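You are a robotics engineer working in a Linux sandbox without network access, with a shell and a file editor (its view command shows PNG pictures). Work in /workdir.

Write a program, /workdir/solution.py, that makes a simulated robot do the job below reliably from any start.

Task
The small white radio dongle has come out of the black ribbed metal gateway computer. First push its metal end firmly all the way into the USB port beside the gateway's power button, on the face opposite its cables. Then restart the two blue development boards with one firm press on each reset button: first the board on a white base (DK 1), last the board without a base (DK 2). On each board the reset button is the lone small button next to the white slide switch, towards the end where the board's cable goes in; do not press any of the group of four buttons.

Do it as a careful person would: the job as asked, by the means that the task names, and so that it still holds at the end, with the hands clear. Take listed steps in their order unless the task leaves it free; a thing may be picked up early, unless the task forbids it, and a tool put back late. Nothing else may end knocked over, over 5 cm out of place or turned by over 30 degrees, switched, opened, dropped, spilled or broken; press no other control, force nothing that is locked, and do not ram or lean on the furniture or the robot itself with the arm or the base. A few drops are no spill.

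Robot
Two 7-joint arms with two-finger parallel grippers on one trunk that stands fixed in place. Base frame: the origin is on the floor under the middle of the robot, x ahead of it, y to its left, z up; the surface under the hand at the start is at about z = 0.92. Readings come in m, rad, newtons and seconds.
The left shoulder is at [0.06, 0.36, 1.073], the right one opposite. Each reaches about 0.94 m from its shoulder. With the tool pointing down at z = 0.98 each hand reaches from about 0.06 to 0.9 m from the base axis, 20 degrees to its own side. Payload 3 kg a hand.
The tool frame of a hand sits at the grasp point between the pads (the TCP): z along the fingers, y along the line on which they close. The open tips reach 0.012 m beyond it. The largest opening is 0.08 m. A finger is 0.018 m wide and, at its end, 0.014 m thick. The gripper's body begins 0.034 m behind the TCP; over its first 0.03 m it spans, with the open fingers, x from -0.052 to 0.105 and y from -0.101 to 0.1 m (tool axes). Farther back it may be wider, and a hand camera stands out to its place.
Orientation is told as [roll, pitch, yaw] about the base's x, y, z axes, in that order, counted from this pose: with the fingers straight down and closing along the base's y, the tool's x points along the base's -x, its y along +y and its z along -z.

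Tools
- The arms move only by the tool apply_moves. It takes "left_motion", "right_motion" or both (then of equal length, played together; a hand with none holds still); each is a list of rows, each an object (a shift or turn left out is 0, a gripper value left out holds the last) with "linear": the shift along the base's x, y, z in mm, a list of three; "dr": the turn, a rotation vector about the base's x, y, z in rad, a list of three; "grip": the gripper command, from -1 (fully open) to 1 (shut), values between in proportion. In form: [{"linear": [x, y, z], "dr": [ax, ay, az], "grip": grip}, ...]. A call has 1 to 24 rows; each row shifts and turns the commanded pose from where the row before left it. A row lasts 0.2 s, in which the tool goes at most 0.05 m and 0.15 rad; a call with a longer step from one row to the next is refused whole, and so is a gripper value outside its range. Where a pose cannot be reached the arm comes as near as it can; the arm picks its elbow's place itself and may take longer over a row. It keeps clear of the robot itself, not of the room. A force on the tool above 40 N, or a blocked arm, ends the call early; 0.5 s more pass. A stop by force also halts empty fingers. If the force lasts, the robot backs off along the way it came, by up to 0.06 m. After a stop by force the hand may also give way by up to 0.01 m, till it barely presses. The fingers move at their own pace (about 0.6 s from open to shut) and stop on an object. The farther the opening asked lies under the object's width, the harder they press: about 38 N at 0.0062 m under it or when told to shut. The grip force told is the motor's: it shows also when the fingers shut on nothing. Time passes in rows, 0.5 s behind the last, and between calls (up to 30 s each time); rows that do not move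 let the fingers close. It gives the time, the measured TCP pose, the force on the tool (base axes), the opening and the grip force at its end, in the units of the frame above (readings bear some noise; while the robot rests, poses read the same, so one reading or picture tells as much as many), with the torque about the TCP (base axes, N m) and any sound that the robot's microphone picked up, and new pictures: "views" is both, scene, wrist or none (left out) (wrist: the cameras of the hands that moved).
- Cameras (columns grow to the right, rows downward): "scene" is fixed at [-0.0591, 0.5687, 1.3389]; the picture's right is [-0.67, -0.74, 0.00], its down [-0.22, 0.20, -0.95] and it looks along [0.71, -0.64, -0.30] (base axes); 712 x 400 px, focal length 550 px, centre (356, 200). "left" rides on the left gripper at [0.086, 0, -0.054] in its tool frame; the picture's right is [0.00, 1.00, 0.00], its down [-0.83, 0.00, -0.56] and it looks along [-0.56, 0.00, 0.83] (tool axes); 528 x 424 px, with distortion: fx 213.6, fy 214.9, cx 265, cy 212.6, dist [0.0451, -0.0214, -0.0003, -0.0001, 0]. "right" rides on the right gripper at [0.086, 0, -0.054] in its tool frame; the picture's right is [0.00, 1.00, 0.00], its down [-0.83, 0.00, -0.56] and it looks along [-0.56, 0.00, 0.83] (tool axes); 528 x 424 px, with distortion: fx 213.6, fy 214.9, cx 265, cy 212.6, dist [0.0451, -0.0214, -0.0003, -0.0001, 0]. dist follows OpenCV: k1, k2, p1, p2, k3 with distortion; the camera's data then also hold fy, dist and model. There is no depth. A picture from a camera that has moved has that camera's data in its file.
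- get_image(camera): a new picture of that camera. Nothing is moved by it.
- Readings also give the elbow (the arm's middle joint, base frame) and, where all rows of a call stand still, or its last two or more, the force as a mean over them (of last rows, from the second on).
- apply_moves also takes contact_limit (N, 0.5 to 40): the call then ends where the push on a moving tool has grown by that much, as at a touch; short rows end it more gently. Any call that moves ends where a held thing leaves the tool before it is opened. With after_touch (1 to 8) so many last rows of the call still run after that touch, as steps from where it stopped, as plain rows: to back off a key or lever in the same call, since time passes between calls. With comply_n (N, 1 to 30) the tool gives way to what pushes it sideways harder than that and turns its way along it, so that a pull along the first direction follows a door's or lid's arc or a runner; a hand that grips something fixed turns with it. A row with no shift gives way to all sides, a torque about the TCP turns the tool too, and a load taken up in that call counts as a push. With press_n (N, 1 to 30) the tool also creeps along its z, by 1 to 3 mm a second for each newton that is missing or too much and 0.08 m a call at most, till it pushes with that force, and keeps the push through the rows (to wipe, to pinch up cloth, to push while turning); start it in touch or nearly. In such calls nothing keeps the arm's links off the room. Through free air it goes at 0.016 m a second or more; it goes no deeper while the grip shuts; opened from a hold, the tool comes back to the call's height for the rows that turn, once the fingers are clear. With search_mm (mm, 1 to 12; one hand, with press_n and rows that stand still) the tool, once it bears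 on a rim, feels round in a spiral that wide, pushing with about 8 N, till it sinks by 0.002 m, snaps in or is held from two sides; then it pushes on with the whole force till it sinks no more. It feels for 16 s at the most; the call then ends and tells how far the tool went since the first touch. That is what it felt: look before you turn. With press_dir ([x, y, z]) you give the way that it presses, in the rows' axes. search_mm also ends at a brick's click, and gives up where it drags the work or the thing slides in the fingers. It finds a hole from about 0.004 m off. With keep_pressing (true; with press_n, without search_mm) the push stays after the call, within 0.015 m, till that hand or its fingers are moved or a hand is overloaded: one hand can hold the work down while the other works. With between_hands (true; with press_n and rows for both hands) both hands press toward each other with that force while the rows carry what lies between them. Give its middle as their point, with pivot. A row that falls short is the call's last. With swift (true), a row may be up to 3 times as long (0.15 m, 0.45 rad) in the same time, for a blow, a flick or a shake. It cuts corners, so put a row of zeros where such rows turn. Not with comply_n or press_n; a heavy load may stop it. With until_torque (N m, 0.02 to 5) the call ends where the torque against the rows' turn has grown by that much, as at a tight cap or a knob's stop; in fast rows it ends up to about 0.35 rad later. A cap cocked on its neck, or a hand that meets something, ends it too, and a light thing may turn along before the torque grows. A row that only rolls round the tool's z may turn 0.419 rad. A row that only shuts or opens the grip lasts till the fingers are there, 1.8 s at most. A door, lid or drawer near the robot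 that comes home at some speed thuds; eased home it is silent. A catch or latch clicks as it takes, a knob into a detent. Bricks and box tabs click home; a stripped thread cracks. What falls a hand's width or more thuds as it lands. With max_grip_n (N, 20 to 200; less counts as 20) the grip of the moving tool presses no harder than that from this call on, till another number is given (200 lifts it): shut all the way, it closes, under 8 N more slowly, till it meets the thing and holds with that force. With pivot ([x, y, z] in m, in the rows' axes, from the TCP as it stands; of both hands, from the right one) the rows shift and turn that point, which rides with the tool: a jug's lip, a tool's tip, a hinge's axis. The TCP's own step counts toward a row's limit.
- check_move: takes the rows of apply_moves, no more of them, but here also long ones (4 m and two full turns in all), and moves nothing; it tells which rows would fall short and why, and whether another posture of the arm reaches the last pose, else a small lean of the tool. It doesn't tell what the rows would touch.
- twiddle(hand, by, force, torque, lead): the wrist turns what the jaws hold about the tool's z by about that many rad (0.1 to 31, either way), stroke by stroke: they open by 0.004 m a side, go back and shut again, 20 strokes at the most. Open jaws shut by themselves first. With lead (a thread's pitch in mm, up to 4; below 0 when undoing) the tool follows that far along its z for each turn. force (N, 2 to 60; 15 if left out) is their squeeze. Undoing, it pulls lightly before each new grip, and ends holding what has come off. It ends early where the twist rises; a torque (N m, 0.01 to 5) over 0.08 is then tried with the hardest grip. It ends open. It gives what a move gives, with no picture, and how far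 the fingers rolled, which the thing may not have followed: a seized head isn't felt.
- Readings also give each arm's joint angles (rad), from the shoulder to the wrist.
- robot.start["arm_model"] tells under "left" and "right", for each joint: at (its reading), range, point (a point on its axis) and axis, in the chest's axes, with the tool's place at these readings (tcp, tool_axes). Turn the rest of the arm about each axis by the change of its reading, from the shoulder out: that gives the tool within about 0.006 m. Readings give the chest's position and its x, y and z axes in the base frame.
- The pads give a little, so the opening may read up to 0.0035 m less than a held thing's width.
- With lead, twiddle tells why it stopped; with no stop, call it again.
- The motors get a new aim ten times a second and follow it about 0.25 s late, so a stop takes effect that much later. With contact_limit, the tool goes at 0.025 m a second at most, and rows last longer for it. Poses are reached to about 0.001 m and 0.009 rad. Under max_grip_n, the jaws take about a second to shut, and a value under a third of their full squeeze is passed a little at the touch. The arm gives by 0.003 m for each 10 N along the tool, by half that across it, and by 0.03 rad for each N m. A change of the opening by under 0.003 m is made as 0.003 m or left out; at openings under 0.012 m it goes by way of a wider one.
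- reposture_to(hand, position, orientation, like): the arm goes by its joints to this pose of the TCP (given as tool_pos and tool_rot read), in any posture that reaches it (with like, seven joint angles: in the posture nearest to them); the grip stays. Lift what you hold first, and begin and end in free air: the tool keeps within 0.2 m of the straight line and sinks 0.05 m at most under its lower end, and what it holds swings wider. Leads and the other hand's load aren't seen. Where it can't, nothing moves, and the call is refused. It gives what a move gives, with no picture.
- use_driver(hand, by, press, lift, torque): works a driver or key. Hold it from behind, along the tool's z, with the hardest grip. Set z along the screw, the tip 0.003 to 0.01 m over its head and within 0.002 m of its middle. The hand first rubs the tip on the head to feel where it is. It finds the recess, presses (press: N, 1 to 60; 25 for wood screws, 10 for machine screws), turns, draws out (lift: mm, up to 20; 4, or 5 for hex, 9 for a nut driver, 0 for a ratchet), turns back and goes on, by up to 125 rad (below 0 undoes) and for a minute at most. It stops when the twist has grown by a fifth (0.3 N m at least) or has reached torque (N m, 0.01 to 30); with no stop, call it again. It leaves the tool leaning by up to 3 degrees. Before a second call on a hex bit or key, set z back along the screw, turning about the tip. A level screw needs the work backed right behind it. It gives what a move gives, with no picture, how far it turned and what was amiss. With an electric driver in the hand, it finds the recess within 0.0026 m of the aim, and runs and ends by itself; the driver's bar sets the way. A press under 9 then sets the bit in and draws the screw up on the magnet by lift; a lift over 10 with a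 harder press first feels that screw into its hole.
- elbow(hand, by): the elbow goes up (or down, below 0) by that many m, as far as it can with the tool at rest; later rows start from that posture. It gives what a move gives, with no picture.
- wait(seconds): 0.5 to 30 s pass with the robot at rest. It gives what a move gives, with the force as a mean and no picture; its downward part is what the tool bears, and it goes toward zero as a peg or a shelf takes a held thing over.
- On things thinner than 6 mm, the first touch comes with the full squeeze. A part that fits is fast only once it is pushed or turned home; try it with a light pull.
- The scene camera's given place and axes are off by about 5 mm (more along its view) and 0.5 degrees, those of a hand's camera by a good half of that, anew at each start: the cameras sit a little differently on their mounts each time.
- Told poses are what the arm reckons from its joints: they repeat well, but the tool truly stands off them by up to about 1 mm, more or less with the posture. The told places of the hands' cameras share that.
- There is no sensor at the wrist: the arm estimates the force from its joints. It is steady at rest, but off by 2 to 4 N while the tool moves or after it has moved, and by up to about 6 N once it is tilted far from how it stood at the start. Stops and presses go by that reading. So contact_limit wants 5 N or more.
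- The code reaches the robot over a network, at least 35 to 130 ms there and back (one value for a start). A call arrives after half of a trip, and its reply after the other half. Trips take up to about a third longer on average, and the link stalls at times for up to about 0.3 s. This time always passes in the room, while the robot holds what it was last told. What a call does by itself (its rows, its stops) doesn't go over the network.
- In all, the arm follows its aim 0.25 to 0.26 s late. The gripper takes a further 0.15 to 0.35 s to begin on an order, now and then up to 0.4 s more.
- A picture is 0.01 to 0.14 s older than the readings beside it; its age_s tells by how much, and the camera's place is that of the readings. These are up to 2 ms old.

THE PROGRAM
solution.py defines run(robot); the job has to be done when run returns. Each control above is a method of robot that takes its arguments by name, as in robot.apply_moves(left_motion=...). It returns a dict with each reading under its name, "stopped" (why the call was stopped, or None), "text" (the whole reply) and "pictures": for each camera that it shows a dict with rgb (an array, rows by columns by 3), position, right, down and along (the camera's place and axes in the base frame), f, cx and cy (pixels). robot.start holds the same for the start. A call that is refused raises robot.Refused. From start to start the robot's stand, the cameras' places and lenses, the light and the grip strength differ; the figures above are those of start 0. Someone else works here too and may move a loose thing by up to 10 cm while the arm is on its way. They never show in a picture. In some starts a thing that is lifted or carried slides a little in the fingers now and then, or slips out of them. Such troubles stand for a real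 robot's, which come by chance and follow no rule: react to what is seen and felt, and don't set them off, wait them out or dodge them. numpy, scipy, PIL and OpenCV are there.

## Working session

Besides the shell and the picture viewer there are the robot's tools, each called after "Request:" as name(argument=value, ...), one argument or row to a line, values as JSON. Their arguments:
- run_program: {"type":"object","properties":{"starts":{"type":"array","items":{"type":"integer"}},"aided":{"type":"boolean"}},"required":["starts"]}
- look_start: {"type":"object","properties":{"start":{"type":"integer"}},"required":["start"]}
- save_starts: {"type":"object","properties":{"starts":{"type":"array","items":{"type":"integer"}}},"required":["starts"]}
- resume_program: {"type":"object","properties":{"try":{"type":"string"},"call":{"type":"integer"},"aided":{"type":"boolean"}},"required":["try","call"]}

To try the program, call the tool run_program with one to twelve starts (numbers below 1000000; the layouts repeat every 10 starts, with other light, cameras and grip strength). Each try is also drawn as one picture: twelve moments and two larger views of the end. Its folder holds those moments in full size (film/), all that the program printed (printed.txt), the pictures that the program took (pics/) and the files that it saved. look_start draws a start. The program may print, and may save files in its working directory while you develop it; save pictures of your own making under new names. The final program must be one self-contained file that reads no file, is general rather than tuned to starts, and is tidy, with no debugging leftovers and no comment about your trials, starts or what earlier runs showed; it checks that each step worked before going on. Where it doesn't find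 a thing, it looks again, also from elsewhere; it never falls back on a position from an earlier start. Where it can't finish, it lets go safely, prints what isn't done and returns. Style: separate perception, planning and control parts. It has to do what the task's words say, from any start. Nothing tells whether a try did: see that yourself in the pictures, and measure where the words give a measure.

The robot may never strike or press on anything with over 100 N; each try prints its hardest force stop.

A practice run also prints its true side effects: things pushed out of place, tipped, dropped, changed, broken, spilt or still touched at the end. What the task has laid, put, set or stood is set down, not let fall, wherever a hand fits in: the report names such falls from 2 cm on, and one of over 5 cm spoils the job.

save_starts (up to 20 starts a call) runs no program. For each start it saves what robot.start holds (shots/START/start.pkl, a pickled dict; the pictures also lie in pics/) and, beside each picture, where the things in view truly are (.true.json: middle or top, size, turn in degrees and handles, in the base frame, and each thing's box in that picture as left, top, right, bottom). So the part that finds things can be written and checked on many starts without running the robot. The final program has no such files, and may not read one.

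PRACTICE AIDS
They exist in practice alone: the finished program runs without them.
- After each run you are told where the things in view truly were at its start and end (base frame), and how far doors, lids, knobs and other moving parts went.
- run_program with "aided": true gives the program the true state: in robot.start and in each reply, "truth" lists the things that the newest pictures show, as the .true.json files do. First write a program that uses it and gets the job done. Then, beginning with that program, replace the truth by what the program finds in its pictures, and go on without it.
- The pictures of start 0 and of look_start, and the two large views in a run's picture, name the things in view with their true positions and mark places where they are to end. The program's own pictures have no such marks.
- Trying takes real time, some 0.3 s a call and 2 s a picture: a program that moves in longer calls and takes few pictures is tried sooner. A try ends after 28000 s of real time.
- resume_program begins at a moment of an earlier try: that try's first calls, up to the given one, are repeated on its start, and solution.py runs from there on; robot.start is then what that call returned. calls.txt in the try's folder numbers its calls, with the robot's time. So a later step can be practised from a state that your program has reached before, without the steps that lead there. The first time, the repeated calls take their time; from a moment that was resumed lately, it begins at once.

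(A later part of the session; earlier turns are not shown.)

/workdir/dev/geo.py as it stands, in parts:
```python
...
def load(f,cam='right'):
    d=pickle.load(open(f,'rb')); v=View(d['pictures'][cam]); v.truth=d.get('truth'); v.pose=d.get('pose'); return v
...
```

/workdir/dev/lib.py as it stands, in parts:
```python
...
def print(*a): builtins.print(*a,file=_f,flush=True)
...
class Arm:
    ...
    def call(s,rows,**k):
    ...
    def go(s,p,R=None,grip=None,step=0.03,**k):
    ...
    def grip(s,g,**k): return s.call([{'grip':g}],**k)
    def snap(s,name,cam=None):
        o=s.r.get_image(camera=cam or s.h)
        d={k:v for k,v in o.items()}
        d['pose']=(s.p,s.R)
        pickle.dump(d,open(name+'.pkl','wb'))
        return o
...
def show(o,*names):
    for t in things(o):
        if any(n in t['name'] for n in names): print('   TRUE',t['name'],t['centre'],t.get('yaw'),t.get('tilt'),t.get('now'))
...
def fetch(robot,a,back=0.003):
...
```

Request:
run_program(
  starts=[0],
  aided=true,
)

```text
start 0: the program ran to its end; ended at 30 s after 35 calls; force stops 0; side effects: none; picture: runs/006_start0/film.png
truly, at the start (base frame, m): radio dongle middle [0.431, 0.05, 0.924], turned -90.0 degrees; gateway front port middle [0.712, 0.044, 0.944], turned -90.0 degrees; antenna middle [0.593, 0.27, 1.052], turned -90.0 degrees; antenna middle [0.593, 0.321, 1.052], turned -90.0 degrees; antenna middle [0.592, 0.218, 1.053], turned -90.0 degrees; antenna middle [0.643, 0.269, 1.052], turned -90.0 degrees; antenna middle [0.644, 0.321, 1.053], turned -90.0 degrees; pack 02 battery plug middle [0.572, 0.428, 1.032], turned -179.0 degrees; antenna middle [0.592, 0.167, 1.052], turned -90.0 degrees; antenna middle [0.643, 0.218, 1.052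], turned -90.0 degrees; battery lead middle [0.564, 0.418, 0.997]; antenna middle [0.642, 0.166, 1.053], turned -90.0 degrees; laptop lid middle [0.736, -0.425, 1.07], turned to 113.5 degrees (shut 0.0, open 135.0); laptop escape key middle [0.636, -0.255, 0.948], slid to -0.0 (shut 0.0, open 0.002); sensor node middle [0.573, 0.27, 0.94], turned -90.0 degrees; sensor node middle [0.574, 0.321, 0.94], turned -90.0 degrees
truly, at the end (base frame, m): radio dongle middle [0.695, 0.045, 0.924], turned -90.0 degrees; gateway front port middle [0.72, 0.046, 0.944], turned -92.0 degrees; left board reset button middle [0.572, 0.079, 0.934], slid to -0.0 (shut 0.0, open 0.001); board plug middle [0.663, 0.059, 0.932], turned 91.0 degrees; gateway power button middle [0.719, 0.072, 0.932], slid to -0.0 (shut 0.0, open 0.002); board plug middle [0.648, -0.028, 0.925], turned 89.0 degrees; gateway computer middle [0.775, 0.017, 0.943], turned -92.0 degrees; board cable middle [0.783, 0.084, 0.954]; development board middle [0.581, 0.054, 0.929], turned -89.0 degrees; antenna middle [0.642, 0.166, 1.053], turned -90.0 degrees; sensor node middle [0.623, 0.166, 0.94], turned -90.0 degrees; development board middle [0.568, -0.03, 0.926], turned -91.0 degrees; antenna middle [0.592, 0.167, 1.052], turned -90.0 degrees; battery pack middle [0.732, 0.185, 0.949], turned -90.0 degrees; ribbon cable connector middle [0.614, -0.082, 0.923], turned -65.0 degrees; battery lead middle [0.673, 0.213, 0.964]
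truly, parts that move: laptop lid turns from 0 (shut) to 135 (open) degrees: 113.5 at the start, 113.5 to 113.5 on the way, 113.5 at the end; laptop escape key slides from 0 (shut) to 2 (open) mm: -0 at the start, -0 to -0 on the way, -0 at the end; left board second button slides from 0 (shut) to 1 (open) mm: -0 at the start, -0 to -0 on the way, -0 at the end; left board send button slides from 0 (shut) to 1 (open) mm: -0 at the start, -0 to -0 on the way, -0 at the end; left board switch slides from 0 (shut) to 5 (open) mm: 5 at the start, 5 to 5 on the way, 5 at the end; left board reset button slides from 0 (shut) to 1 (open) mm: -0 at the start, -0 to -0 on the way, -0 at the end; gateway power button slides from 0 (shut) to 2 (open) mm: -0 at the start, -0 to -0 on the way, -0 at the end
```

```bash
cd /workdir; tail -n +6 runs/006_start0/log.txt | cut -c1-200
```

```text
t 10.4 p [0.6608, 0.0448, 0.964] rot [-0.002, -0.002, 0.0] F [0.3, -0.6, 1.2] T [0.05, 0.12, -0.02] w 0.0181 38.8 stop 
t 11.2 p [0.6713, 0.0446, 0.9536] rot [-0.002, -0.002, 0.002] F [0.0, -0.2, 0.3] T [-0.07, 0.03, -0.04] w 0.0181 38.7 stop 
   TRUE radio dongle [0.682, 0.045, 0.945] -91.0 90 None
   TRUE development board [0.572, 0.052, 0.929] -91.0 0 None
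   TRUE gateway computer [0.768, 0.016, 0.943] -90.0 0 None
   TRUE development board [0.568, -0.03, 0.926] -91.0 0 None
t 13.3 p [0.68, 0.0445, 0.9532] rot [-0.003, 0.003, 0.0] F [0.1, -0.8, -0.3] T [-0.17, -0.01, -0.06] w 0.0181 37.8 stop stopped in row 7 (right hand): the force on the tool changed
   EXTRA ["stopped in row 7 (right hand): the force on the tool changed by as much as was asked; the commanded pose now lies on the row's line, as far along as the tool got"]
   TRUE radio dongle [0.69, 0.045, 0.944] -91.0 90 None
   TRUE gateway computer [0.768, 0.016, 0.943] -90.0 0 None
   TRUE development board [0.573, 0.053, 0.929] -91.0 0 None
   TRUE development board [0.568, -0.03, 0.926] -91.0 0 None
t 14.1 p [0.6761, 0.045, 0.9535] rot [0.003, -0.002, -0.002] F [0.3, 1.0, -0.3] T [-0.09, 0.09, 0.06] w 0.0181 37.9 stop 
t 15.3 p [0.6824, 0.0459, 0.9527] rot [0.002, 0.005, 0.002] F [-10.6, -1.2, 0.2] T [0.0, -0.02, 0.03] w 0.0181 37.8 stop 
   TRUE radio dongle [0.693, 0.046, 0.944] -90.0 90 None
   TRUE gateway computer [0.77, 0.017, 0.943] -91.0 0 None
   TRUE development board [0.576, 0.053, 0.929] -91.0 0 None
   TRUE development board [0.568, -0.03, 0.926] -91.0 0 None
t 16.9 p [0.6803, 0.0442, 0.9529] rot [0.002, -0.002, -0.002] F [-0.1, -0.6, -0.6] T [0.05, 0.08, -0.07] w 0.0181 37.9 stop 
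   TRUE radio dongle [0.691, 0.045, 0.945] -91.0 90 None
   TRUE gateway computer [0.77, 0.016, 0.943] -90.0 0 None
   TRUE development board [0.576, 0.053, 0.929] -91.0 0 None
   TRUE development board [0.568, -0.03, 0.926] -91.0 0 None
t 18.3 p [0.6822, 0.0448, 0.9532] rot [0.003, -0.002, 0.0] F [-0.4, 0.3, -0.2] T [-0.16, 0.13, -0.07] w 0.0181 38.2 stop stopped in row 4 (right hand): the force on the tool changed
   EXTRA ["stopped in row 4 (right hand): the force on the tool changed by as much as was asked; the commanded pose now lies on the row's line, as far along as the tool got"]
   TRUE radio dongle [0.692, 0.045, 0.944] -90.0 90 None
   TRUE gateway computer [0.771, 0.016, 0.943] -91.0 0 None
   TRUE development board [0.577, 0.054, 0.929] -90.0 0 None
   TRUE development board [0.568, -0.03, 0.926] -91.0 0 None
t 19.2 p [0.6676, 0.0441, 0.9535] rot [0.002, -0.002, -0.002] F [0.8, -0.4, -0.3] T [0.12, 0.21, -0.11] w 0.0181 38.0 stop 
t 20.3 p [0.6841, 0.0456, 0.9533] rot [0.002, 0.004, 0.0] F [-9.4, -0.7, 0.8] T [-0.25, 0.06, 0.03] w 0.0181 38.2 stop 
   TRUE radio dongle [0.695, 0.046, 0.944] -90.0 90 None
   TRUE gateway computer [0.772, 0.016, 0.943] -91.0 0 None
   TRUE development board [0.578, 0.054, 0.929] -90.0 0 None
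   TRUE development board [0.568, -0.03, 0.926] -91.0 0 None
t 22.0 p [0.6826, 0.045, 0.9532] rot [0.004, -0.002, 0.0] F [0.2, 0.0, 0.4] T [0.05, -0.02, 0.05] w 0.0181 38.1 stop 
   TRUE radio dongle [0.693, 0.045, 0.944] -90.0 90 None
   TRUE gateway computer [0.772, 0.016, 0.943] -91.0 0 None
   TRUE development board [0.578, 0.054, 0.929] -90.0 0 None
   TRUE development board [0.568, -0.03, 0.926] -91.0 0 None
t 23.4 p [0.6841, 0.0449, 0.9529] rot [0.004, -0.002, 0.0] F [-0.8, -0.5, 0.0] T [0.02, -0.03, 0.05] w 0.0181 38.3 stop stopped in row 4 (right hand): the force on the tool changed
   EXTRA ["stopped in row 4 (right hand): the force on the tool changed by as much as was asked; the commanded pose now lies on the row's line, as far along as the tool got"]
   TRUE radio dongle [0.694, 0.045, 0.944] -90.0 90 None
   TRUE gateway computer [0.772, 0.016, 0.943] -91.0 0 None
   TRUE development board [0.579, 0.054, 0.929] -90.0 0 None
   TRUE development board [0.568, -0.03, 0.926] -91.0 0 None
t 24.4 p [0.6547, 0.0441, 0.9541] rot [0.004, -0.002, -0.002] F [0.8, 0.9, 0.9] T [-0.17, -0.07, 0.07] w 0.0181 38.0 stop 
t 25.5 p [0.6881, 0.046, 0.9532] rot [0.004, 0.004, 0.0] F [-6.7, 0.2, -1.5] T [0.03, 0.1, 0.09] w 0.0181 38.6 stop 
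   TRUE radio dongle [0.698, 0.046, 0.944] -90.0 89 None
   TRUE gateway computer [0.775, 0.017, 0.943] -92.0 0 None
   TRUE development board [0.581, 0.054, 0.929] -89.0 0 None
   TRUE development board [0.568, -0.03, 0.926] -91.0 0 None
t 27.2 p [0.6843, 0.0448, 0.9536] rot [0.003, -0.002, 0.0] F [0.2, 0.6, -0.6] T [-0.13, -0.08, 0.08] w 0.0181 37.8 stop 
   TRUE radio dongle [0.695, 0.045, 0.945] -90.0 90 None
   TRUE gateway computer [0.775, 0.017, 0.943] -92.0 0 None
   TRUE development board [0.581, 0.054, 0.929] -89.0 0 None
   TRUE development board [0.568, -0.03, 0.926] -91.0 0 None
t 28.5 p [0.6843, 0.0447, 0.9535] rot [0.003, -0.002, -0.002] F [0.2, 0.7, -0.5] T [-0.15, -0.08, 0.08] w 0.0281 0.1 stop 
   TRUE radio dongle [0.695, 0.045, 0.924] -90.0 90 None
   TRUE gateway front port [0.72, 0.046, 0.944] -92.0 90 None
   TRUE gateway computer [0.775, 0.017, 0.943] -92.0 0 None
t 29.5 p [0.6799, 0.0442, 0.9941] rot [0.002, -0.002, -0.002] F [1.2, 1.2, -0.6] T [-0.28, 0.19, -0.04] w 0.0281 0.1 stop 
   TRUE radio dongle [0.695, 0.045, 0.924] -90.0 90 None
   TRUE gateway front port [0.72, 0.046, 0.944] -92.0 90 None
   TRUE board plug [0.663, 0.059, 0.932] 91.0 90 None
   TRUE gateway power button [0.719, 0.072, 0.932] None None -0.0
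   TRUE board plug [0.648, -0.028, 0.925] 89.0 90 None
   TRUE gateway computer [0.775, 0.017, 0.943] -92.0 0 None
   TRUE board cable [0.783, 0.084, 0.954] None None None
```

```bash
cd /workdir; python3 - <<'EOF'
import pickle,cv2,numpy as np
ims=[]
for n in [2,3,8,16,18,11]:
    im=pickle.load(open(f'shots/{n}/start.pkl','rb'))['pictures']['scene']['rgb']
    im=(255*(im/255.)**0.7).astype(np.uint8)
    ims.append(cv2.resize(im,None,fx=1.4,fy=1.4,interpolation=cv2.INTER_CUBIC))
cv2.imwrite('v1.png',np.vstack([np.hstack(ims[i:i+2]) for i in (0,2,4)])[...,::-1])
EOF
```

```text
(no output)
```

View /workdir/v1.png

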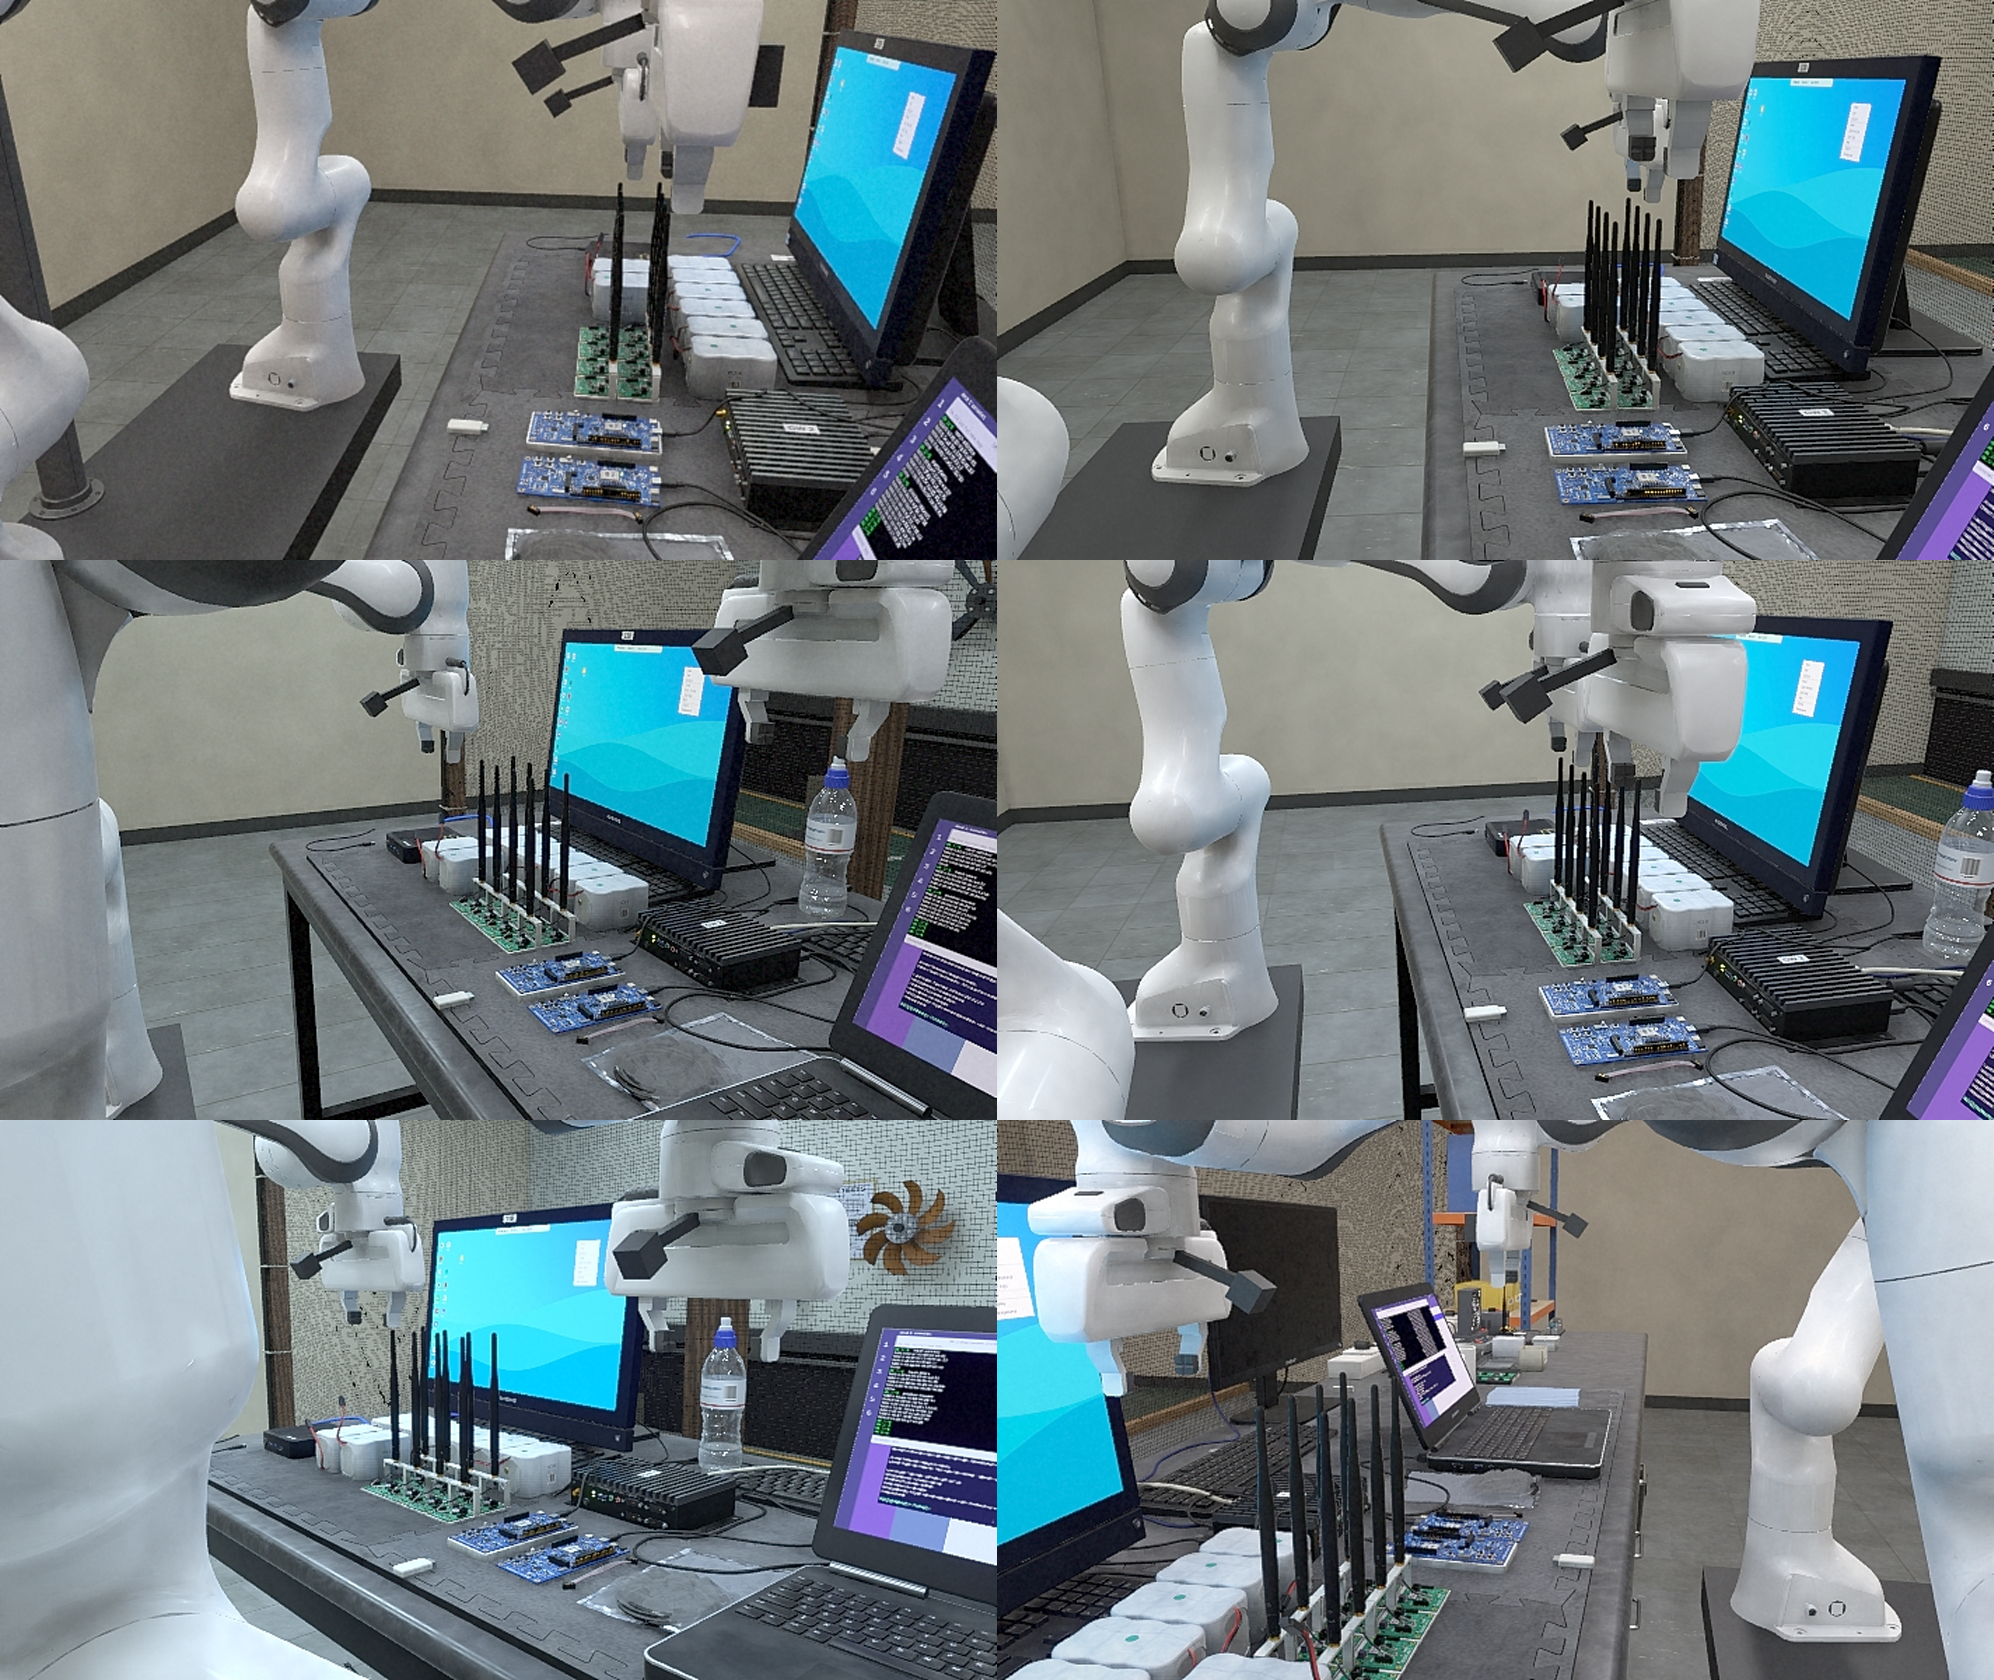

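```bash
cd /workdir; cat dev/lib.py > solution.py; cat >> solution.py <<'EOF'
def run(robot):
    a=Arm(robot,'right')
    o,home=fetch(robot,a,-0.004)
    if o is None: return
    a.go(home+[-0.02,0,0.01])
    if a.last['right_gripper_width']<0.01: return
    a.go(home+[-0.010,0,0.0]); show(a.snap('c5'),'dongle','gateway computer','development')
    a.go(a.cp+[0.02,0,0],contact_limit=5,step=0.002); show(robot.get_image(camera='right'),'dongle','gateway computer')
    a.call([{'linear':[1,0,0]},{},{}])
    for v in range(10):
        a.call([{'linear':[0.7,0,-0.7]},{},{}]); show(robot.get_image(camera='right'),'dongle','gateway computer')
        if 'sound' in a.last['text'] or 'heard' in a.last['text']: break
    a.snap('c7')
    a.go(a.p+[0,0,0.001])
    a.call([{'linear':[-2,0,0]}]*3+[{},{}]); show(robot.get_image(camera='right'),'dongle','gateway computer','development')
    a.grip(0.3); show(a.snap('c8'),'dongle','gateway')
EOF
```

```text
(no output)
```

Request:
run_program(
  starts=[0],
  aided=true,
)

```text
start 0: the program ran to its end; ended at 31 s after 38 calls; force stops 0; side effects: none; picture: runs/007_start0/film.png
truly, at the start (base frame, m): radio dongle middle [0.431, 0.05, 0.924], turned -90.0 degrees; gateway front port middle [0.712, 0.044, 0.944], turned -90.0 degrees; antenna middle [0.593, 0.27, 1.052], turned -90.0 degrees; antenna middle [0.593, 0.321, 1.052], turned -90.0 degrees; antenna middle [0.592, 0.218, 1.053], turned -90.0 degrees; antenna middle [0.643, 0.269, 1.052], turned -90.0 degrees; antenna middle [0.644, 0.321, 1.053], turned -90.0 degrees; pack 02 battery plug middle [0.572, 0.428, 1.032], turned -179.0 degrees; antenna middle [0.592, 0.167, 1.052], turned -90.0 degrees; antenna middle [0.643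, 0.218, 1.052], turned -90.0 degrees; battery lead middle [0.564, 0.418, 0.997]; antenna middle [0.642, 0.166, 1.053], turned -90.0 degrees; laptop lid middle [0.736, -0.425, 1.07], turned to 113.5 degrees (shut 0.0, open 135.0); laptop escape key middle [0.636, -0.255, 0.948], slid to -0.0 (shut 0.0, open 0.002); sensor node middle [0.573, 0.27, 0.94], turned -90.0 degrees; sensor node middle [0.574, 0.321, 0.94], turned -90.0 degrees
truly, at the end (base frame, m): radio dongle middle [0.687, 0.036, 0.93], turned -100.0 degrees; gateway front port middle [0.715, 0.046, 0.944], turned -91.0 degrees; board plug middle [0.666, 0.057, 0.932], turned 90.0 degrees; gateway computer middle [0.771, 0.017, 0.943], turned -91.0 degrees; board plug middle [0.648, -0.028, 0.925], turned 89.0 degrees; board cable middle [0.78, 0.084, 0.955]; development board middle [0.583, 0.054, 0.929], turned -90.0 degrees; sensor node middle [0.623, 0.166, 0.94], turned -90.0 degrees; battery pack middle [0.732, 0.185, 0.949], turned -90.0 degrees; development board middle [0.568, -0.03, 0.926], turned -91.0 degrees; ribbon cable connector middle [0.614, -0.082, 0.923], turned -65.0 degrees; antenna middle [0.642, 0.166, 1.053], turned -90.0 degrees; battery lead middle [0.673, 0.213, 0.964]; sensor node middle [0.572, 0.167, 0.94], turned -90.0 degrees; antenna middle [0.592, 0.167, 1.052], turned -90.0 degrees; antenna middle [0.593, 0.27, 1.052], turned -90.0 degrees
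truly, parts that move: laptop lid turns from 0 (shut) to 135 (open) degrees: 113.5 at the start, 113.5 to 113.5 on the way, 113.5 at the end; laptop escape key slides from 0 (shut) to 2 (open) mm: -0 at the start, -0 to -0 on the way, -0 at the end; left board second button slides from 0 (shut) to 1 (open) mm: -0 at the start, -0 to -0 on the way, -0 at the end; left board send button slides from 0 (shut) to 1 (open) mm: -0 at the start, -0 to -0 on the way, -0 at the end; left board switch slides from 0 (shut) to 5 (open) mm: 5 at the start, 5 to 5 on the way, 5 at the end
```

```bash
cd /workdir; tail -n +7 runs/007_start0/log.txt | cut -c1-150
```

```text
t 11.2 p [0.6847, 0.0442, 0.9537] rot [-0.002, -0.002, 0.002] F [-0.8, -0.5, 0.7] T [-0.09, 0.0, -0.02] w 0.0181 37.7 stop 
   TRUE radio dongle [0.681, 0.044, 0.945] -90.0 90 None
   TRUE gateway computer [0.768, 0.016, 0.943] -90.0 0 None
   TRUE development board [0.572, 0.053, 0.929] -91.0 0 None
   TRUE development board [0.568, -0.03, 0.926] -91.0 0 None
t 13.3 p [0.6944, 0.0439, 0.9532] rot [-0.002, 0.0, 0.0] F [-0.8, -0.8, 1.3] T [-0.06, -0.04, -0.05] w 0.0181 37.9 stop stopped in row 7 (right hand):
   EXTRA ["stopped in row 7 (right hand): the force on the tool changed by as much as was asked; the commanded pose now lies on the row's line, as far
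   TRUE radio dongle [0.691, 0.044, 0.944] -90.0 90 None
   TRUE gateway computer [0.768, 0.016, 0.943] -90.0 0 None
t 14.5 p [0.6945, 0.0443, 0.9531] rot [-0.002, 0.002, 0.002] F [-4.2, -1.2, 1.2] T [-0.1, -0.02, -0.11] w 0.0181 38.0 stop 
t 15.7 p [0.6945, 0.0444, 0.9531] rot [-0.002, 0.002, 0.002] F [-4.2, -1.2, 1.1] T [-0.08, -0.01, -0.1] w 0.0181 38.6 stop 
   TRUE radio dongle [0.691, 0.045, 0.944] -90.0 90 None
   TRUE gateway computer [0.768, 0.016, 0.943] -90.0 0 None
t 16.9 p [0.6944, 0.0444, 0.9528] rot [-0.002, 0.002, 0.002] F [-6.8, -1.4, 2.4] T [-0.08, -0.03, -0.17] w 0.0181 38.2 stop 
   TRUE radio dongle [0.691, 0.045, 0.944] -90.0 90 None
   TRUE gateway computer [0.768, 0.016, 0.943] -90.0 0 None
t 18.1 p [0.6946, 0.0446, 0.9527] rot [-0.004, 0.004, 0.0] F [-9.2, -3.2, 3.1] T [-0.14, 0.03, -0.17] w 0.0181 38.3 stop 
   TRUE radio dongle [0.691, 0.045, 0.944] -90.0 90 None
   TRUE gateway computer [0.768, 0.016, 0.943] -90.0 0 None
t 19.4 p [0.6951, 0.0448, 0.9524] rot [-0.002, 0.004, 0.002] F [-10.9, -3.0, 4.2] T [-0.15, 0.0, -0.14] w 0.0181 38.1 stop 
   TRUE radio dongle [0.691, 0.045, 0.944] -90.0 90 None
   TRUE gateway computer [0.769, 0.016, 0.943] -90.0 0 None
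t 20.6 p [0.6954, 0.0449, 0.9523] rot [-0.002, 0.004, 0.002] F [-11.0, -2.6, 4.9] T [-0.21, -0.06, -0.17] w 0.0181 37.7 stop 
   TRUE radio dongle [0.692, 0.045, 0.943] -90.0 90 None
   TRUE gateway computer [0.769, 0.016, 0.943] -90.0 0 None
t 21.9 p [0.6959, 0.0452, 0.9523] rot [-0.002, 0.002, 0.002] F [-13.2, -2.4, 6.8] T [-0.25, -0.14, -0.13] w 0.0181 38.1 stop 
   TRUE radio dongle [0.692, 0.045, 0.943] -90.0 90 None
   TRUE gateway computer [0.769, 0.017, 0.943] -91.0 0 None
t 23.1 p [0.6963, 0.0454, 0.9522] rot [-0.002, 0.002, 0.002] F [-14.6, -2.4, 8.8] T [-0.22, -0.04, -0.15] w 0.0181 38.1 stop 
   TRUE radio dongle [0.692, 0.046, 0.943] -90.0 90 None
   TRUE gateway computer [0.77, 0.017, 0.943] -91.0 0 None
t 24.3 p [0.6963, 0.0455, 0.9521] rot [-0.002, 0.002, 0.002] F [-15.2, -2.8, 9.2] T [-0.25, -0.05, -0.16] w 0.0181 38.0 stop 
   TRUE radio dongle [0.693, 0.046, 0.943] -90.0 90 None
   TRUE gateway computer [0.77, 0.017, 0.943] -91.0 0 None
t 25.6 p [0.6979, 0.0459, 0.9519] rot [-0.002, 0.002, 0.002] F [-16.0, -2.4, 10.1] T [-0.09, -0.02, -0.15] w 0.0181 38.4 stop 
   TRUE radio dongle [0.694, 0.046, 0.943] -90.0 90 None
   TRUE gateway computer [0.771, 0.017, 0.943] -91.0 0 None
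t 26.8 p [0.6979, 0.0459, 0.9519] rot [-0.002, 0.002, 0.002] F [-16.0, -2.3, 10.2] T [-0.1, -0.02, -0.18] w 0.0181 38.3 stop 
   TRUE radio dongle [0.694, 0.046, 0.943] -90.0 90 None
   TRUE gateway computer [0.771, 0.017, 0.943] -91.0 0 None
t 27.7 p [0.6976, 0.0454, 0.9528] rot [-0.002, 0.0, 0.0] F [-2.8, 0.3, 1.0] T [-0.11, -0.11, -0.06] w 0.0181 38.0 stop 
t 29.3 p [0.6923, 0.0461, 0.9529] rot [-0.002, 0.0, 0.0] F [0.6, 0.0, 0.2] T [0.07, 0.16, -0.02] w 0.0181 38.5 stop 
   TRUE radio dongle [0.689, 0.046, 0.944] -90.0 90 None
   TRUE gateway computer [0.771, 0.017, 0.943] -91.0 0 None
   TRUE development board [0.583, 0.054, 0.929] -90.0 0 None
   TRUE development board [0.568, -0.03, 0.926] -91.0 0 None
t 30.5 p [0.6923, 0.0461, 0.9529] rot [-0.002, 0.0, 0.0] F [0.4, 0.0, 0.4] T [0.06, 0.12, -0.02] w 0.0281 0.1 stop 
   TRUE radio dongle [0.687, 0.035, 0.93] 80.0 90 None
   TRUE gateway front port [0.715, 0.046, 0.944] -91.0 90 None
   TRUE gateway computer [0.771, 0.017, 0.943] -91.0 0 None
```

```bash
cd /workdir; cat dev/lib.py > solution.py; cat >> solution.py <<'EOF'
def run(robot):
    a=Arm(robot,'right')
    o,home=fetch(robot,a,-0.004)
    if o is None: return
    home[2]+=0.0005
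    a.go(home+[-0.02,0,0.01])
    if a.last['right_gripper_width']<0.01: return
    a.go(home+[-0.010,0,0.0]); show(a.snap('c5'),'dongle','gateway computer')
    a.go(a.cp+[0.02,0,0],contact_limit=5,step=0.002)
    a.call([{'linear':[2,0,0]},{},{}])
    for v in range(12):
        a.call([{'linear':[0.7,0,-1.4]},{},{}]); show(robot.get_image(camera='right'),'dongle','gateway computer')
        if 'sound' in a.last['text'] or 'heard' in a.last['text'] or a.last['stopped'] or np.linalg.norm(a.last['right_ft_force'])>35: break
    a.snap('c7')
    a.go(a.p+[0,0,0.001])
    a.call([{'linear':[-2,0,0]}]*3+[{},{}]); show(robot.get_image(camera='right'),'dongle','gateway computer')
    a.grip(0.3); show(a.snap('c8'),'dongle','gateway c')
EOF
```

```text
(no output)
```

Request:
run_program(
  starts=[0],
  aided=true,
)

```text
start 0: the program ran to its end; ended at 32 s after 39 calls; force stops 0; side effects: usb cord is still touched; picture: runs/008_start0/film.png
truly, at the start (base frame, m): radio dongle middle [0.431, 0.05, 0.924], turned -90.0 degrees; gateway front port middle [0.712, 0.044, 0.944], turned -90.0 degrees; antenna middle [0.593, 0.27, 1.052], turned -90.0 degrees; antenna middle [0.593, 0.321, 1.052], turned -90.0 degrees; antenna middle [0.592, 0.218, 1.053], turned -90.0 degrees; antenna middle [0.643, 0.269, 1.052], turned -90.0 degrees; antenna middle [0.644, 0.321, 1.053], turned -90.0 degrees; pack 02 battery plug middle [0.572, 0.428, 1.032], turned -179.0 degrees; antenna middle [0.592, 0.167, 1.052], turned -90.0 degrees; antenna middle [0.643, 0.218, 1.052], turned -90.0 degrees; battery lead middle [0.564, 0.418, 0.997]; antenna middle [0.642, 0.166, 1.053], turned -90.0 degrees; laptop lid middle [0.736, -0.425, 1.07],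 turned to 113.5 degrees (shut 0.0, open 135.0); laptop escape key middle [0.636, -0.255, 0.948], slid to -0.0 (shut 0.0, open 0.002); sensor node middle [0.573, 0.27, 0.94], turned -90.0 degrees; sensor node middle [0.574, 0.321, 0.94], turned -90.0 degrees
truly, at the end (base frame, m): radio dongle middle [0.691, 0.045, 0.944], turned -90.0 degrees; gateway front port middle [0.711, 0.045, 0.944], turned -90.0 degrees; board plug middle [0.667, 0.058, 0.932], turned 90.0 degrees; gateway computer middle [0.768, 0.017, 0.943], turned -90.0 degrees; board plug middle [0.648, -0.028, 0.925], turned 89.0 degrees; board cable middle [0.777, 0.085, 0.956]; development board middle [0.585, 0.054, 0.929], turned -90.0 degrees; sensor node middle [0.623, 0.166, 0.94], turned -90.0 degrees; battery pack middle [0.732, 0.185, 0.949], turned -90.0 degrees; development board middle [0.568, -0.03, 0.926], turned -91.0 degrees; ribbon cable connector middle [0.614, -0.082, 0.923], turned -65.0 degrees; antenna middle [0.642, 0.166, 1.053], turned -90.0 degrees; battery lead middle [0.673, 0.213, 0.964]; sensor node middle [0.572, 0.167, 0.94], turned -90.0 degrees; antenna middle [0.593, 0.27, 1.052], turned -90.0 degrees; antenna middle [0.593, 0.321, 1.052], turned -90.0 degrees
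truly, parts that move: laptop lid turns from 0 (shut) to 135 (open) degrees: 113.5 at the start, 113.5 to 113.5 on the way, 113.5 at the end; laptop escape key slides from 0 (shut) to 2 (open) mm: -0 at the start, -0 to -0 on the way, -0 at the end; left board second button slides from 0 (shut) to 1 (open) mm: -0 at the start, -0 to -0 on the way, -0 at the end; left board send button slides from 0 (shut) to 1 (open) mm: -0 at the start, -0 to -0 on the way, -0 at the end; left board switch slides from 0 (shut) to 5 (open) mm: 5 at the start, 5 to 5 on the way, 5 at the end
```

```bash
cd /workdir; tail -n +7 runs/008_start0/log.txt | cut -c1-150
```

```text
t 11.2 p [0.6854, 0.0447, 0.9547] rot [-0.002, 0.0, 0.002] F [-0.5, -0.4, 0.4] T [-0.07, -0.01, -0.03] w 0.0181 37.7 stop 
   TRUE radio dongle [0.682, 0.045, 0.946] -90.0 90 None
   TRUE gateway computer [0.768, 0.016, 0.943] -90.0 0 None
t 13.3 p [0.6942, 0.044, 0.9534] rot [-0.002, 0.0, 0.0] F [-0.2, 0.0, -1.4] T [-0.09, 0.02, 0.0] w 0.0181 37.9 stop stopped in row 7 (right hand): the
   EXTRA ["stopped in row 7 (right hand): the force on the tool changed by as much as was asked; the commanded pose now lies on the row's line, as far
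t 14.4 p [0.6947, 0.0443, 0.9534] rot [-0.003, 0.004, 0.0] F [-4.7, -0.7, -2.2] T [-0.25, -0.07, 0.05] w 0.0181 38.0 stop 
t 15.6 p [0.6947, 0.0444, 0.9532] rot [-0.002, 0.004, 0.002] F [-6.9, -0.7, -0.7] T [-0.21, -0.07, 0.04] w 0.0181 38.0 stop 
   TRUE radio dongle [0.691, 0.045, 0.944] -90.0 90 None
   TRUE gateway computer [0.769, 0.016, 0.943] -90.0 0 None
t 16.9 p [0.6949, 0.0448, 0.9528] rot [-0.003, 0.004, 0.0] F [-9.7, -2.9, 0.7] T [-0.17, -0.07, 0.01] w 0.0181 37.7 stop 
   TRUE radio dongle [0.691, 0.045, 0.944] -90.0 90 None
   TRUE gateway computer [0.769, 0.016, 0.943] -90.0 0 None
t 18.1 p [0.6954, 0.0449, 0.9525] rot [-0.002, 0.004, 0.0] F [-10.9, -3.1, 2.9] T [-0.15, 0.03, -0.06] w 0.0181 38.0 stop 
   TRUE radio dongle [0.692, 0.045, 0.944] -90.0 90 None
   TRUE gateway computer [0.769, 0.016, 0.943] -90.0 0 None
t 19.3 p [0.6959, 0.0451, 0.9524] rot [-0.002, 0.002, 0.0] F [-12.2, -4.0, 5.1] T [-0.1, -0.03, -0.07] w 0.0181 38.0 stop 
   TRUE radio dongle [0.692, 0.046, 0.943] -90.0 90 None
   TRUE gateway computer [0.769, 0.017, 0.943] -91.0 0 None
t 20.6 p [0.6963, 0.0452, 0.9521] rot [-0.002, 0.002, 0.002] F [-14.8, -3.5, 8.8] T [-0.13, -0.11, -0.07] w 0.0181 38.1 stop 
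   TRUE radio dongle [0.692, 0.046, 0.943] -90.0 90 None
   TRUE gateway computer [0.77, 0.017, 0.943] -91.0 0 None
t 21.8 p [0.6964, 0.0453, 0.952] rot [-0.002, 0.0, 0.0] F [-16.6, -4.4, 10.7] T [-0.15, -0.12, -0.08] w 0.0181 37.9 stop 
   TRUE radio dongle [0.692, 0.046, 0.943] -90.0 90 None
   TRUE gateway computer [0.77, 0.017, 0.943] -91.0 0 None
t 23.0 p [0.6964, 0.0453, 0.9519] rot [-0.002, 0.0, 0.0] F [-17.4, -5.0, 12.2] T [-0.13, -0.14, -0.08] w 0.0181 39.0 stop 
   TRUE radio dongle [0.693, 0.046, 0.943] -90.0 90 None
   TRUE gateway computer [0.77, 0.017, 0.943] -91.0 0 None
t 24.3 p [0.6975, 0.0459, 0.9516] rot [0.0, -0.002, 0.002] F [-18.7, -4.6, 13.4] T [0.01, -0.16, 0.01] w 0.0181 38.4 stop 
   TRUE radio dongle [0.694, 0.046, 0.943] -90.0 90 None
   TRUE gateway computer [0.771, 0.017, 0.943] -91.0 0 None
t 25.5 p [0.6976, 0.0459, 0.9514] rot [0.0, -0.004, 0.002] F [-21.3, -5.3, 16.5] T [0.0, -0.18, 0.01] w 0.0181 37.6 stop 
   TRUE radio dongle [0.694, 0.046, 0.943] -90.0 90 None
   TRUE gateway computer [0.771, 0.017, 0.943] -91.0 0 None
t 26.7 p [0.6977, 0.046, 0.9513] rot [0.0, -0.004, 0.002] F [-22.2, -5.8, 18.2] T [0.01, -0.21, 0.02] w 0.0181 37.7 stop 
   TRUE radio dongle [0.694, 0.046, 0.943] -90.0 90 None
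   TRUE gateway computer [0.771, 0.017, 0.943] -91.0 0 None
t 28.0 p [0.6989, 0.0459, 0.9519] rot [0.002, 0.0, -0.002] F [-23.6, -5.8, 21.2] T [-0.07, -0.09, -0.15] w 0.0181 37.9 stop 
   EXTRA ['heard: snap']
   TRUE radio dongle [0.695, 0.046, 0.943] -90.0 90 None
   TRUE gateway computer [0.771, 0.017, 0.943] -91.0 0 None
t 28.9 p [0.6991, 0.0456, 0.9525] rot [0.0, 0.002, -0.002] F [-1.2, 0.9, -1.6] T [-0.05, -0.01, -0.13] w 0.0181 37.5 stop 
t 30.4 p [0.6948, 0.0448, 0.9525] rot [0.0, 0.003, 0.002] F [8.8, -0.2, -4.1] T [0.04, 0.41, 0.13] w 0.0181 38.1 stop 
   TRUE radio dongle [0.691, 0.045, 0.944] -90.0 90 None
   TRUE gateway computer [0.768, 0.017, 0.943] -90.0 0 None
t 31.9 p [0.6948, 0.0448, 0.9527] rot [0.0, 0.003, 0.002] F [1.9, 0.3, -0.2] T [0.07, 0.28, 0.01] w 0.0281 0.1 stop 
   TRUE radio dongle [0.691, 0.045, 0.944] -90.0 90 None
   TRUE gateway computer [0.768, 0.017, 0.943] -90.0 0 None
```

```bash
cd /workdir; cat > dev/kin.py <<'EOF'
import numpy as np, pickle
from scipy.spatial.transform import Rotation as Rot
from scipy.optimize import least_squares
S=pickle.load(open('shots/0/start.pkl','rb')); CH=np.array([0,0,1.073])
R0=np.diag([-1.,1.,-1.])
def fk(h,q):
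    m=S['arm_model'][h]; R=np.eye(3); t=np.zeros(3); P=[];A=[]
    for i in range(7):
        p=np.array(m['point'][i]); a=np.array(m['axis'][i]); a=a/np.linalg.norm(a)
        P.append(R@p+t+CH);A.append(R@a)
        Ri=Rot.from_rotvec(a*(q[i]-m['at'][i])).as_matrix()
        t=R@(p-Ri@p)+t; R=R@Ri
    return np.array(P),np.array(A),R@np.array(m['tcp'])+t+CH,R@np.array(m['tool_axes']).T
def spheres(h,q):
    P,A,p,R=fk(h,q); w=P[4]; f=A[4]*np.sign(A[4]@(w-P[3])); l=A[5]; s=[]
    for d in np.linspace(0.2,0.38,5): s.append((w-f*d,0.055))
    for d in np.linspace(0.03,0.18,6): s.append((w-f*d+l*0.08,0.035))
    for d in (0,0.04,0.08): s.append((w+l*d,0.046))
    for d in np.linspace(0.1,0.22,5): s.append((p-R[:,2]*d,0.046))
    s.append(((w+P[6]-R[:,2]*0.107)/2,0.046))
    for y in np.linspace(-0.075,0.075,7):
        for z in (0.06,0.08): s.append((p+R@[0,y,-z],0.027))
    s.append((p+R@[0.088,0,-0.056],0.02)); s.append((p+R@[-0.035,0,-0.065],0.02))
    return np.array([a for a,_ in s]),np.array([b for _,b in s])
def room(C,r,o):
    d=9
    for x in (0.592,0.643):
        for y in (0.166,0.218,0.27,0.321):
            n=np.c_[np.full(len(C),x+o[0]),np.full(len(C),y+o[1]),np.clip(C[:,2],0.96,1.14)]
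            d=min(d,(np.linalg.norm(C-n,axis=1)-r-0.006).min())
    for s in np.linspace(0,1,8):
        n=np.c_[np.full(len(C),0.682+0.105*s+o[0]),np.minimum(C[:,1],-0.235+o[1]),np.full(len(C),0.951+0.24*s)]
        d=min(d,(np.linalg.norm(C-n,axis=1)-r-0.006).min())
    return min(d,(C[:,2]-r-0.94).min())
if __name__=='__main__':
  from scipy.optimize import minimize
  rng=np.random.default_rng(0)
  for name,o in (('far',np.array([0,0,0])),('near',np.array([-.1,-.1,0]))):
    for ins,hold in (('right','left'),('left','right')):
        def parts(x):
            qi,qh=x[:7],x[7:14]
            Ci,ri=spheres(ins,qi);Ch,rh=spheres(hold,qh)
            return np.array([room(Ci,ri,o),room(Ch,rh,o),(np.linalg.norm(Ci[:,None]-Ch[None],axis=2)-ri[:,None]-rh[None]).min()])
        def eq(x):
            _,_,p,R=fk(ins,x[:7]); _,_,ph,Rh=fk(hold,x[7:14]); tip=ph+Rh[:,2]*0.012
            return np.r_[p-o-[0.695,0.044,0.953],R[0,1],R[2,1],tip[2]-0.967]
        def ineq(x):
            _,_,p,R=fk(ins,x[:7]); _,_,ph,Rh=fk(hold,x[7:14]); tip=ph+Rh[:,2]*0.012-o
            return np.r_[parts(x)-x[14],tip[0]-0.725,0.82-tip[0],tip[1]+0.055,0.09-tip[1],-Rh[2,2]-0.6,-R[2,2]-0.8]
        best=(-9,)
        for k in range(8):
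            x0=np.r_[np.array(S['arm_model'][ins]['at'])+[.3,.6,.2,-.6,0,0,.5]+rng.normal(0,.2,7),np.array(S['arm_model'][hold]['at'])+[.3,.8,.1,-.9,0,0,0]+rng.normal(0,[.2]*6+[1.],7),-0.05]
            b=[tuple(r) for r in S['arm_model'][ins]['range']+S['arm_model'][hold]['range']]; b[3]=(0.5,3);b[10]=(0.5,3)
            r=minimize(lambda x:-x[14],x0,method='SLSQP',bounds=b+[(-1,1)],constraints=[{'type':'eq','fun':eq},{'type':'ineq','fun':ineq}],options={'maxiter':60})
            if np.abs(eq(r.x)).max()<2e-3 and ineq(r.x)[3:].min()>-2e-3 and parts(r.x).min()>best[0]: best=(parts(r.x).min(),r.x)
        print(name,'inserting',ins,'best clearance mm',round(best[0]*1000,1))
        if len(best)>1:
            x=best[1]
            for h,q in ((ins,x[:7]),(hold,x[7:14])):
                P,A,p,R=fk(h,q); print('   ',h,p.round(3),Rot.from_matrix(R@R0.T).as_euler('xyz').round(2),'elbow',P[3].round(2),q.round(2))
EOF
time python3 dev/kin.py
```

```text
far inserting right best clearance mm 26.4
    right [0.695 0.044 0.953] [-0.  -0.2 -0. ] elbow [ 0.28 -0.22  1.27] [ 0.52  0.67  0.08  1.44 -0.21  0.87  0.7 ]
    left [0.793 0.091 0.979] [ 0.07 -0.07 -2.83] elbow [0.35 0.27 1.19] [ 0.26  0.94  0.14  0.87 -0.02  1.35 -2.48]
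far inserting left best clearance mm 13.5
    left [0.695 0.044 0.953] [-0.    0.21 -0.  ] elbow [0.33 0.29 1.24] [ 0.1   0.82  0.52  1.22 -0.27  1.38  0.59]
    right [ 0.781 -0.055  0.977] [ 0.16 -0.48  1.73] elbow [ 0.37 -0.29  1.15] [ 0.11  1.12  0.45  0.65  0.1   1.5  -1.44]
near inserting right best clearance mm 34.7
    right [ 0.595 -0.056  0.953] [-0.   -0.04 -0.  ] elbow [ 0.19 -0.24  1.34] [ 0.92  0.35 -0.42  1.97  0.16  0.83  0.41]
    left [ 0.723 -0.006  0.978] [-0.42 -0.02 -0.58] elbow [0.34 0.29 1.22] [ 0.11  0.88  0.49  1.1   0.05  1.27 -0.15]
near inserting left best clearance mm 32.0
    left [ 0.595 -0.056  0.953] [-0.    0.29 -0.  ] elbow [0.32 0.27 1.25] [ 0.12  0.79  0.7   1.37 -0.29  1.37  0.81]
    right [ 0.725 -0.155  0.975] [-0.25  0.82 -1.11] elbow [ 0.37 -0.34  1.16] [0.02 1.04 0.2  0.79 0.51 1.85 1.18]
real	0m39.139s
user	0m39.178s
sys	0m0.052s
```

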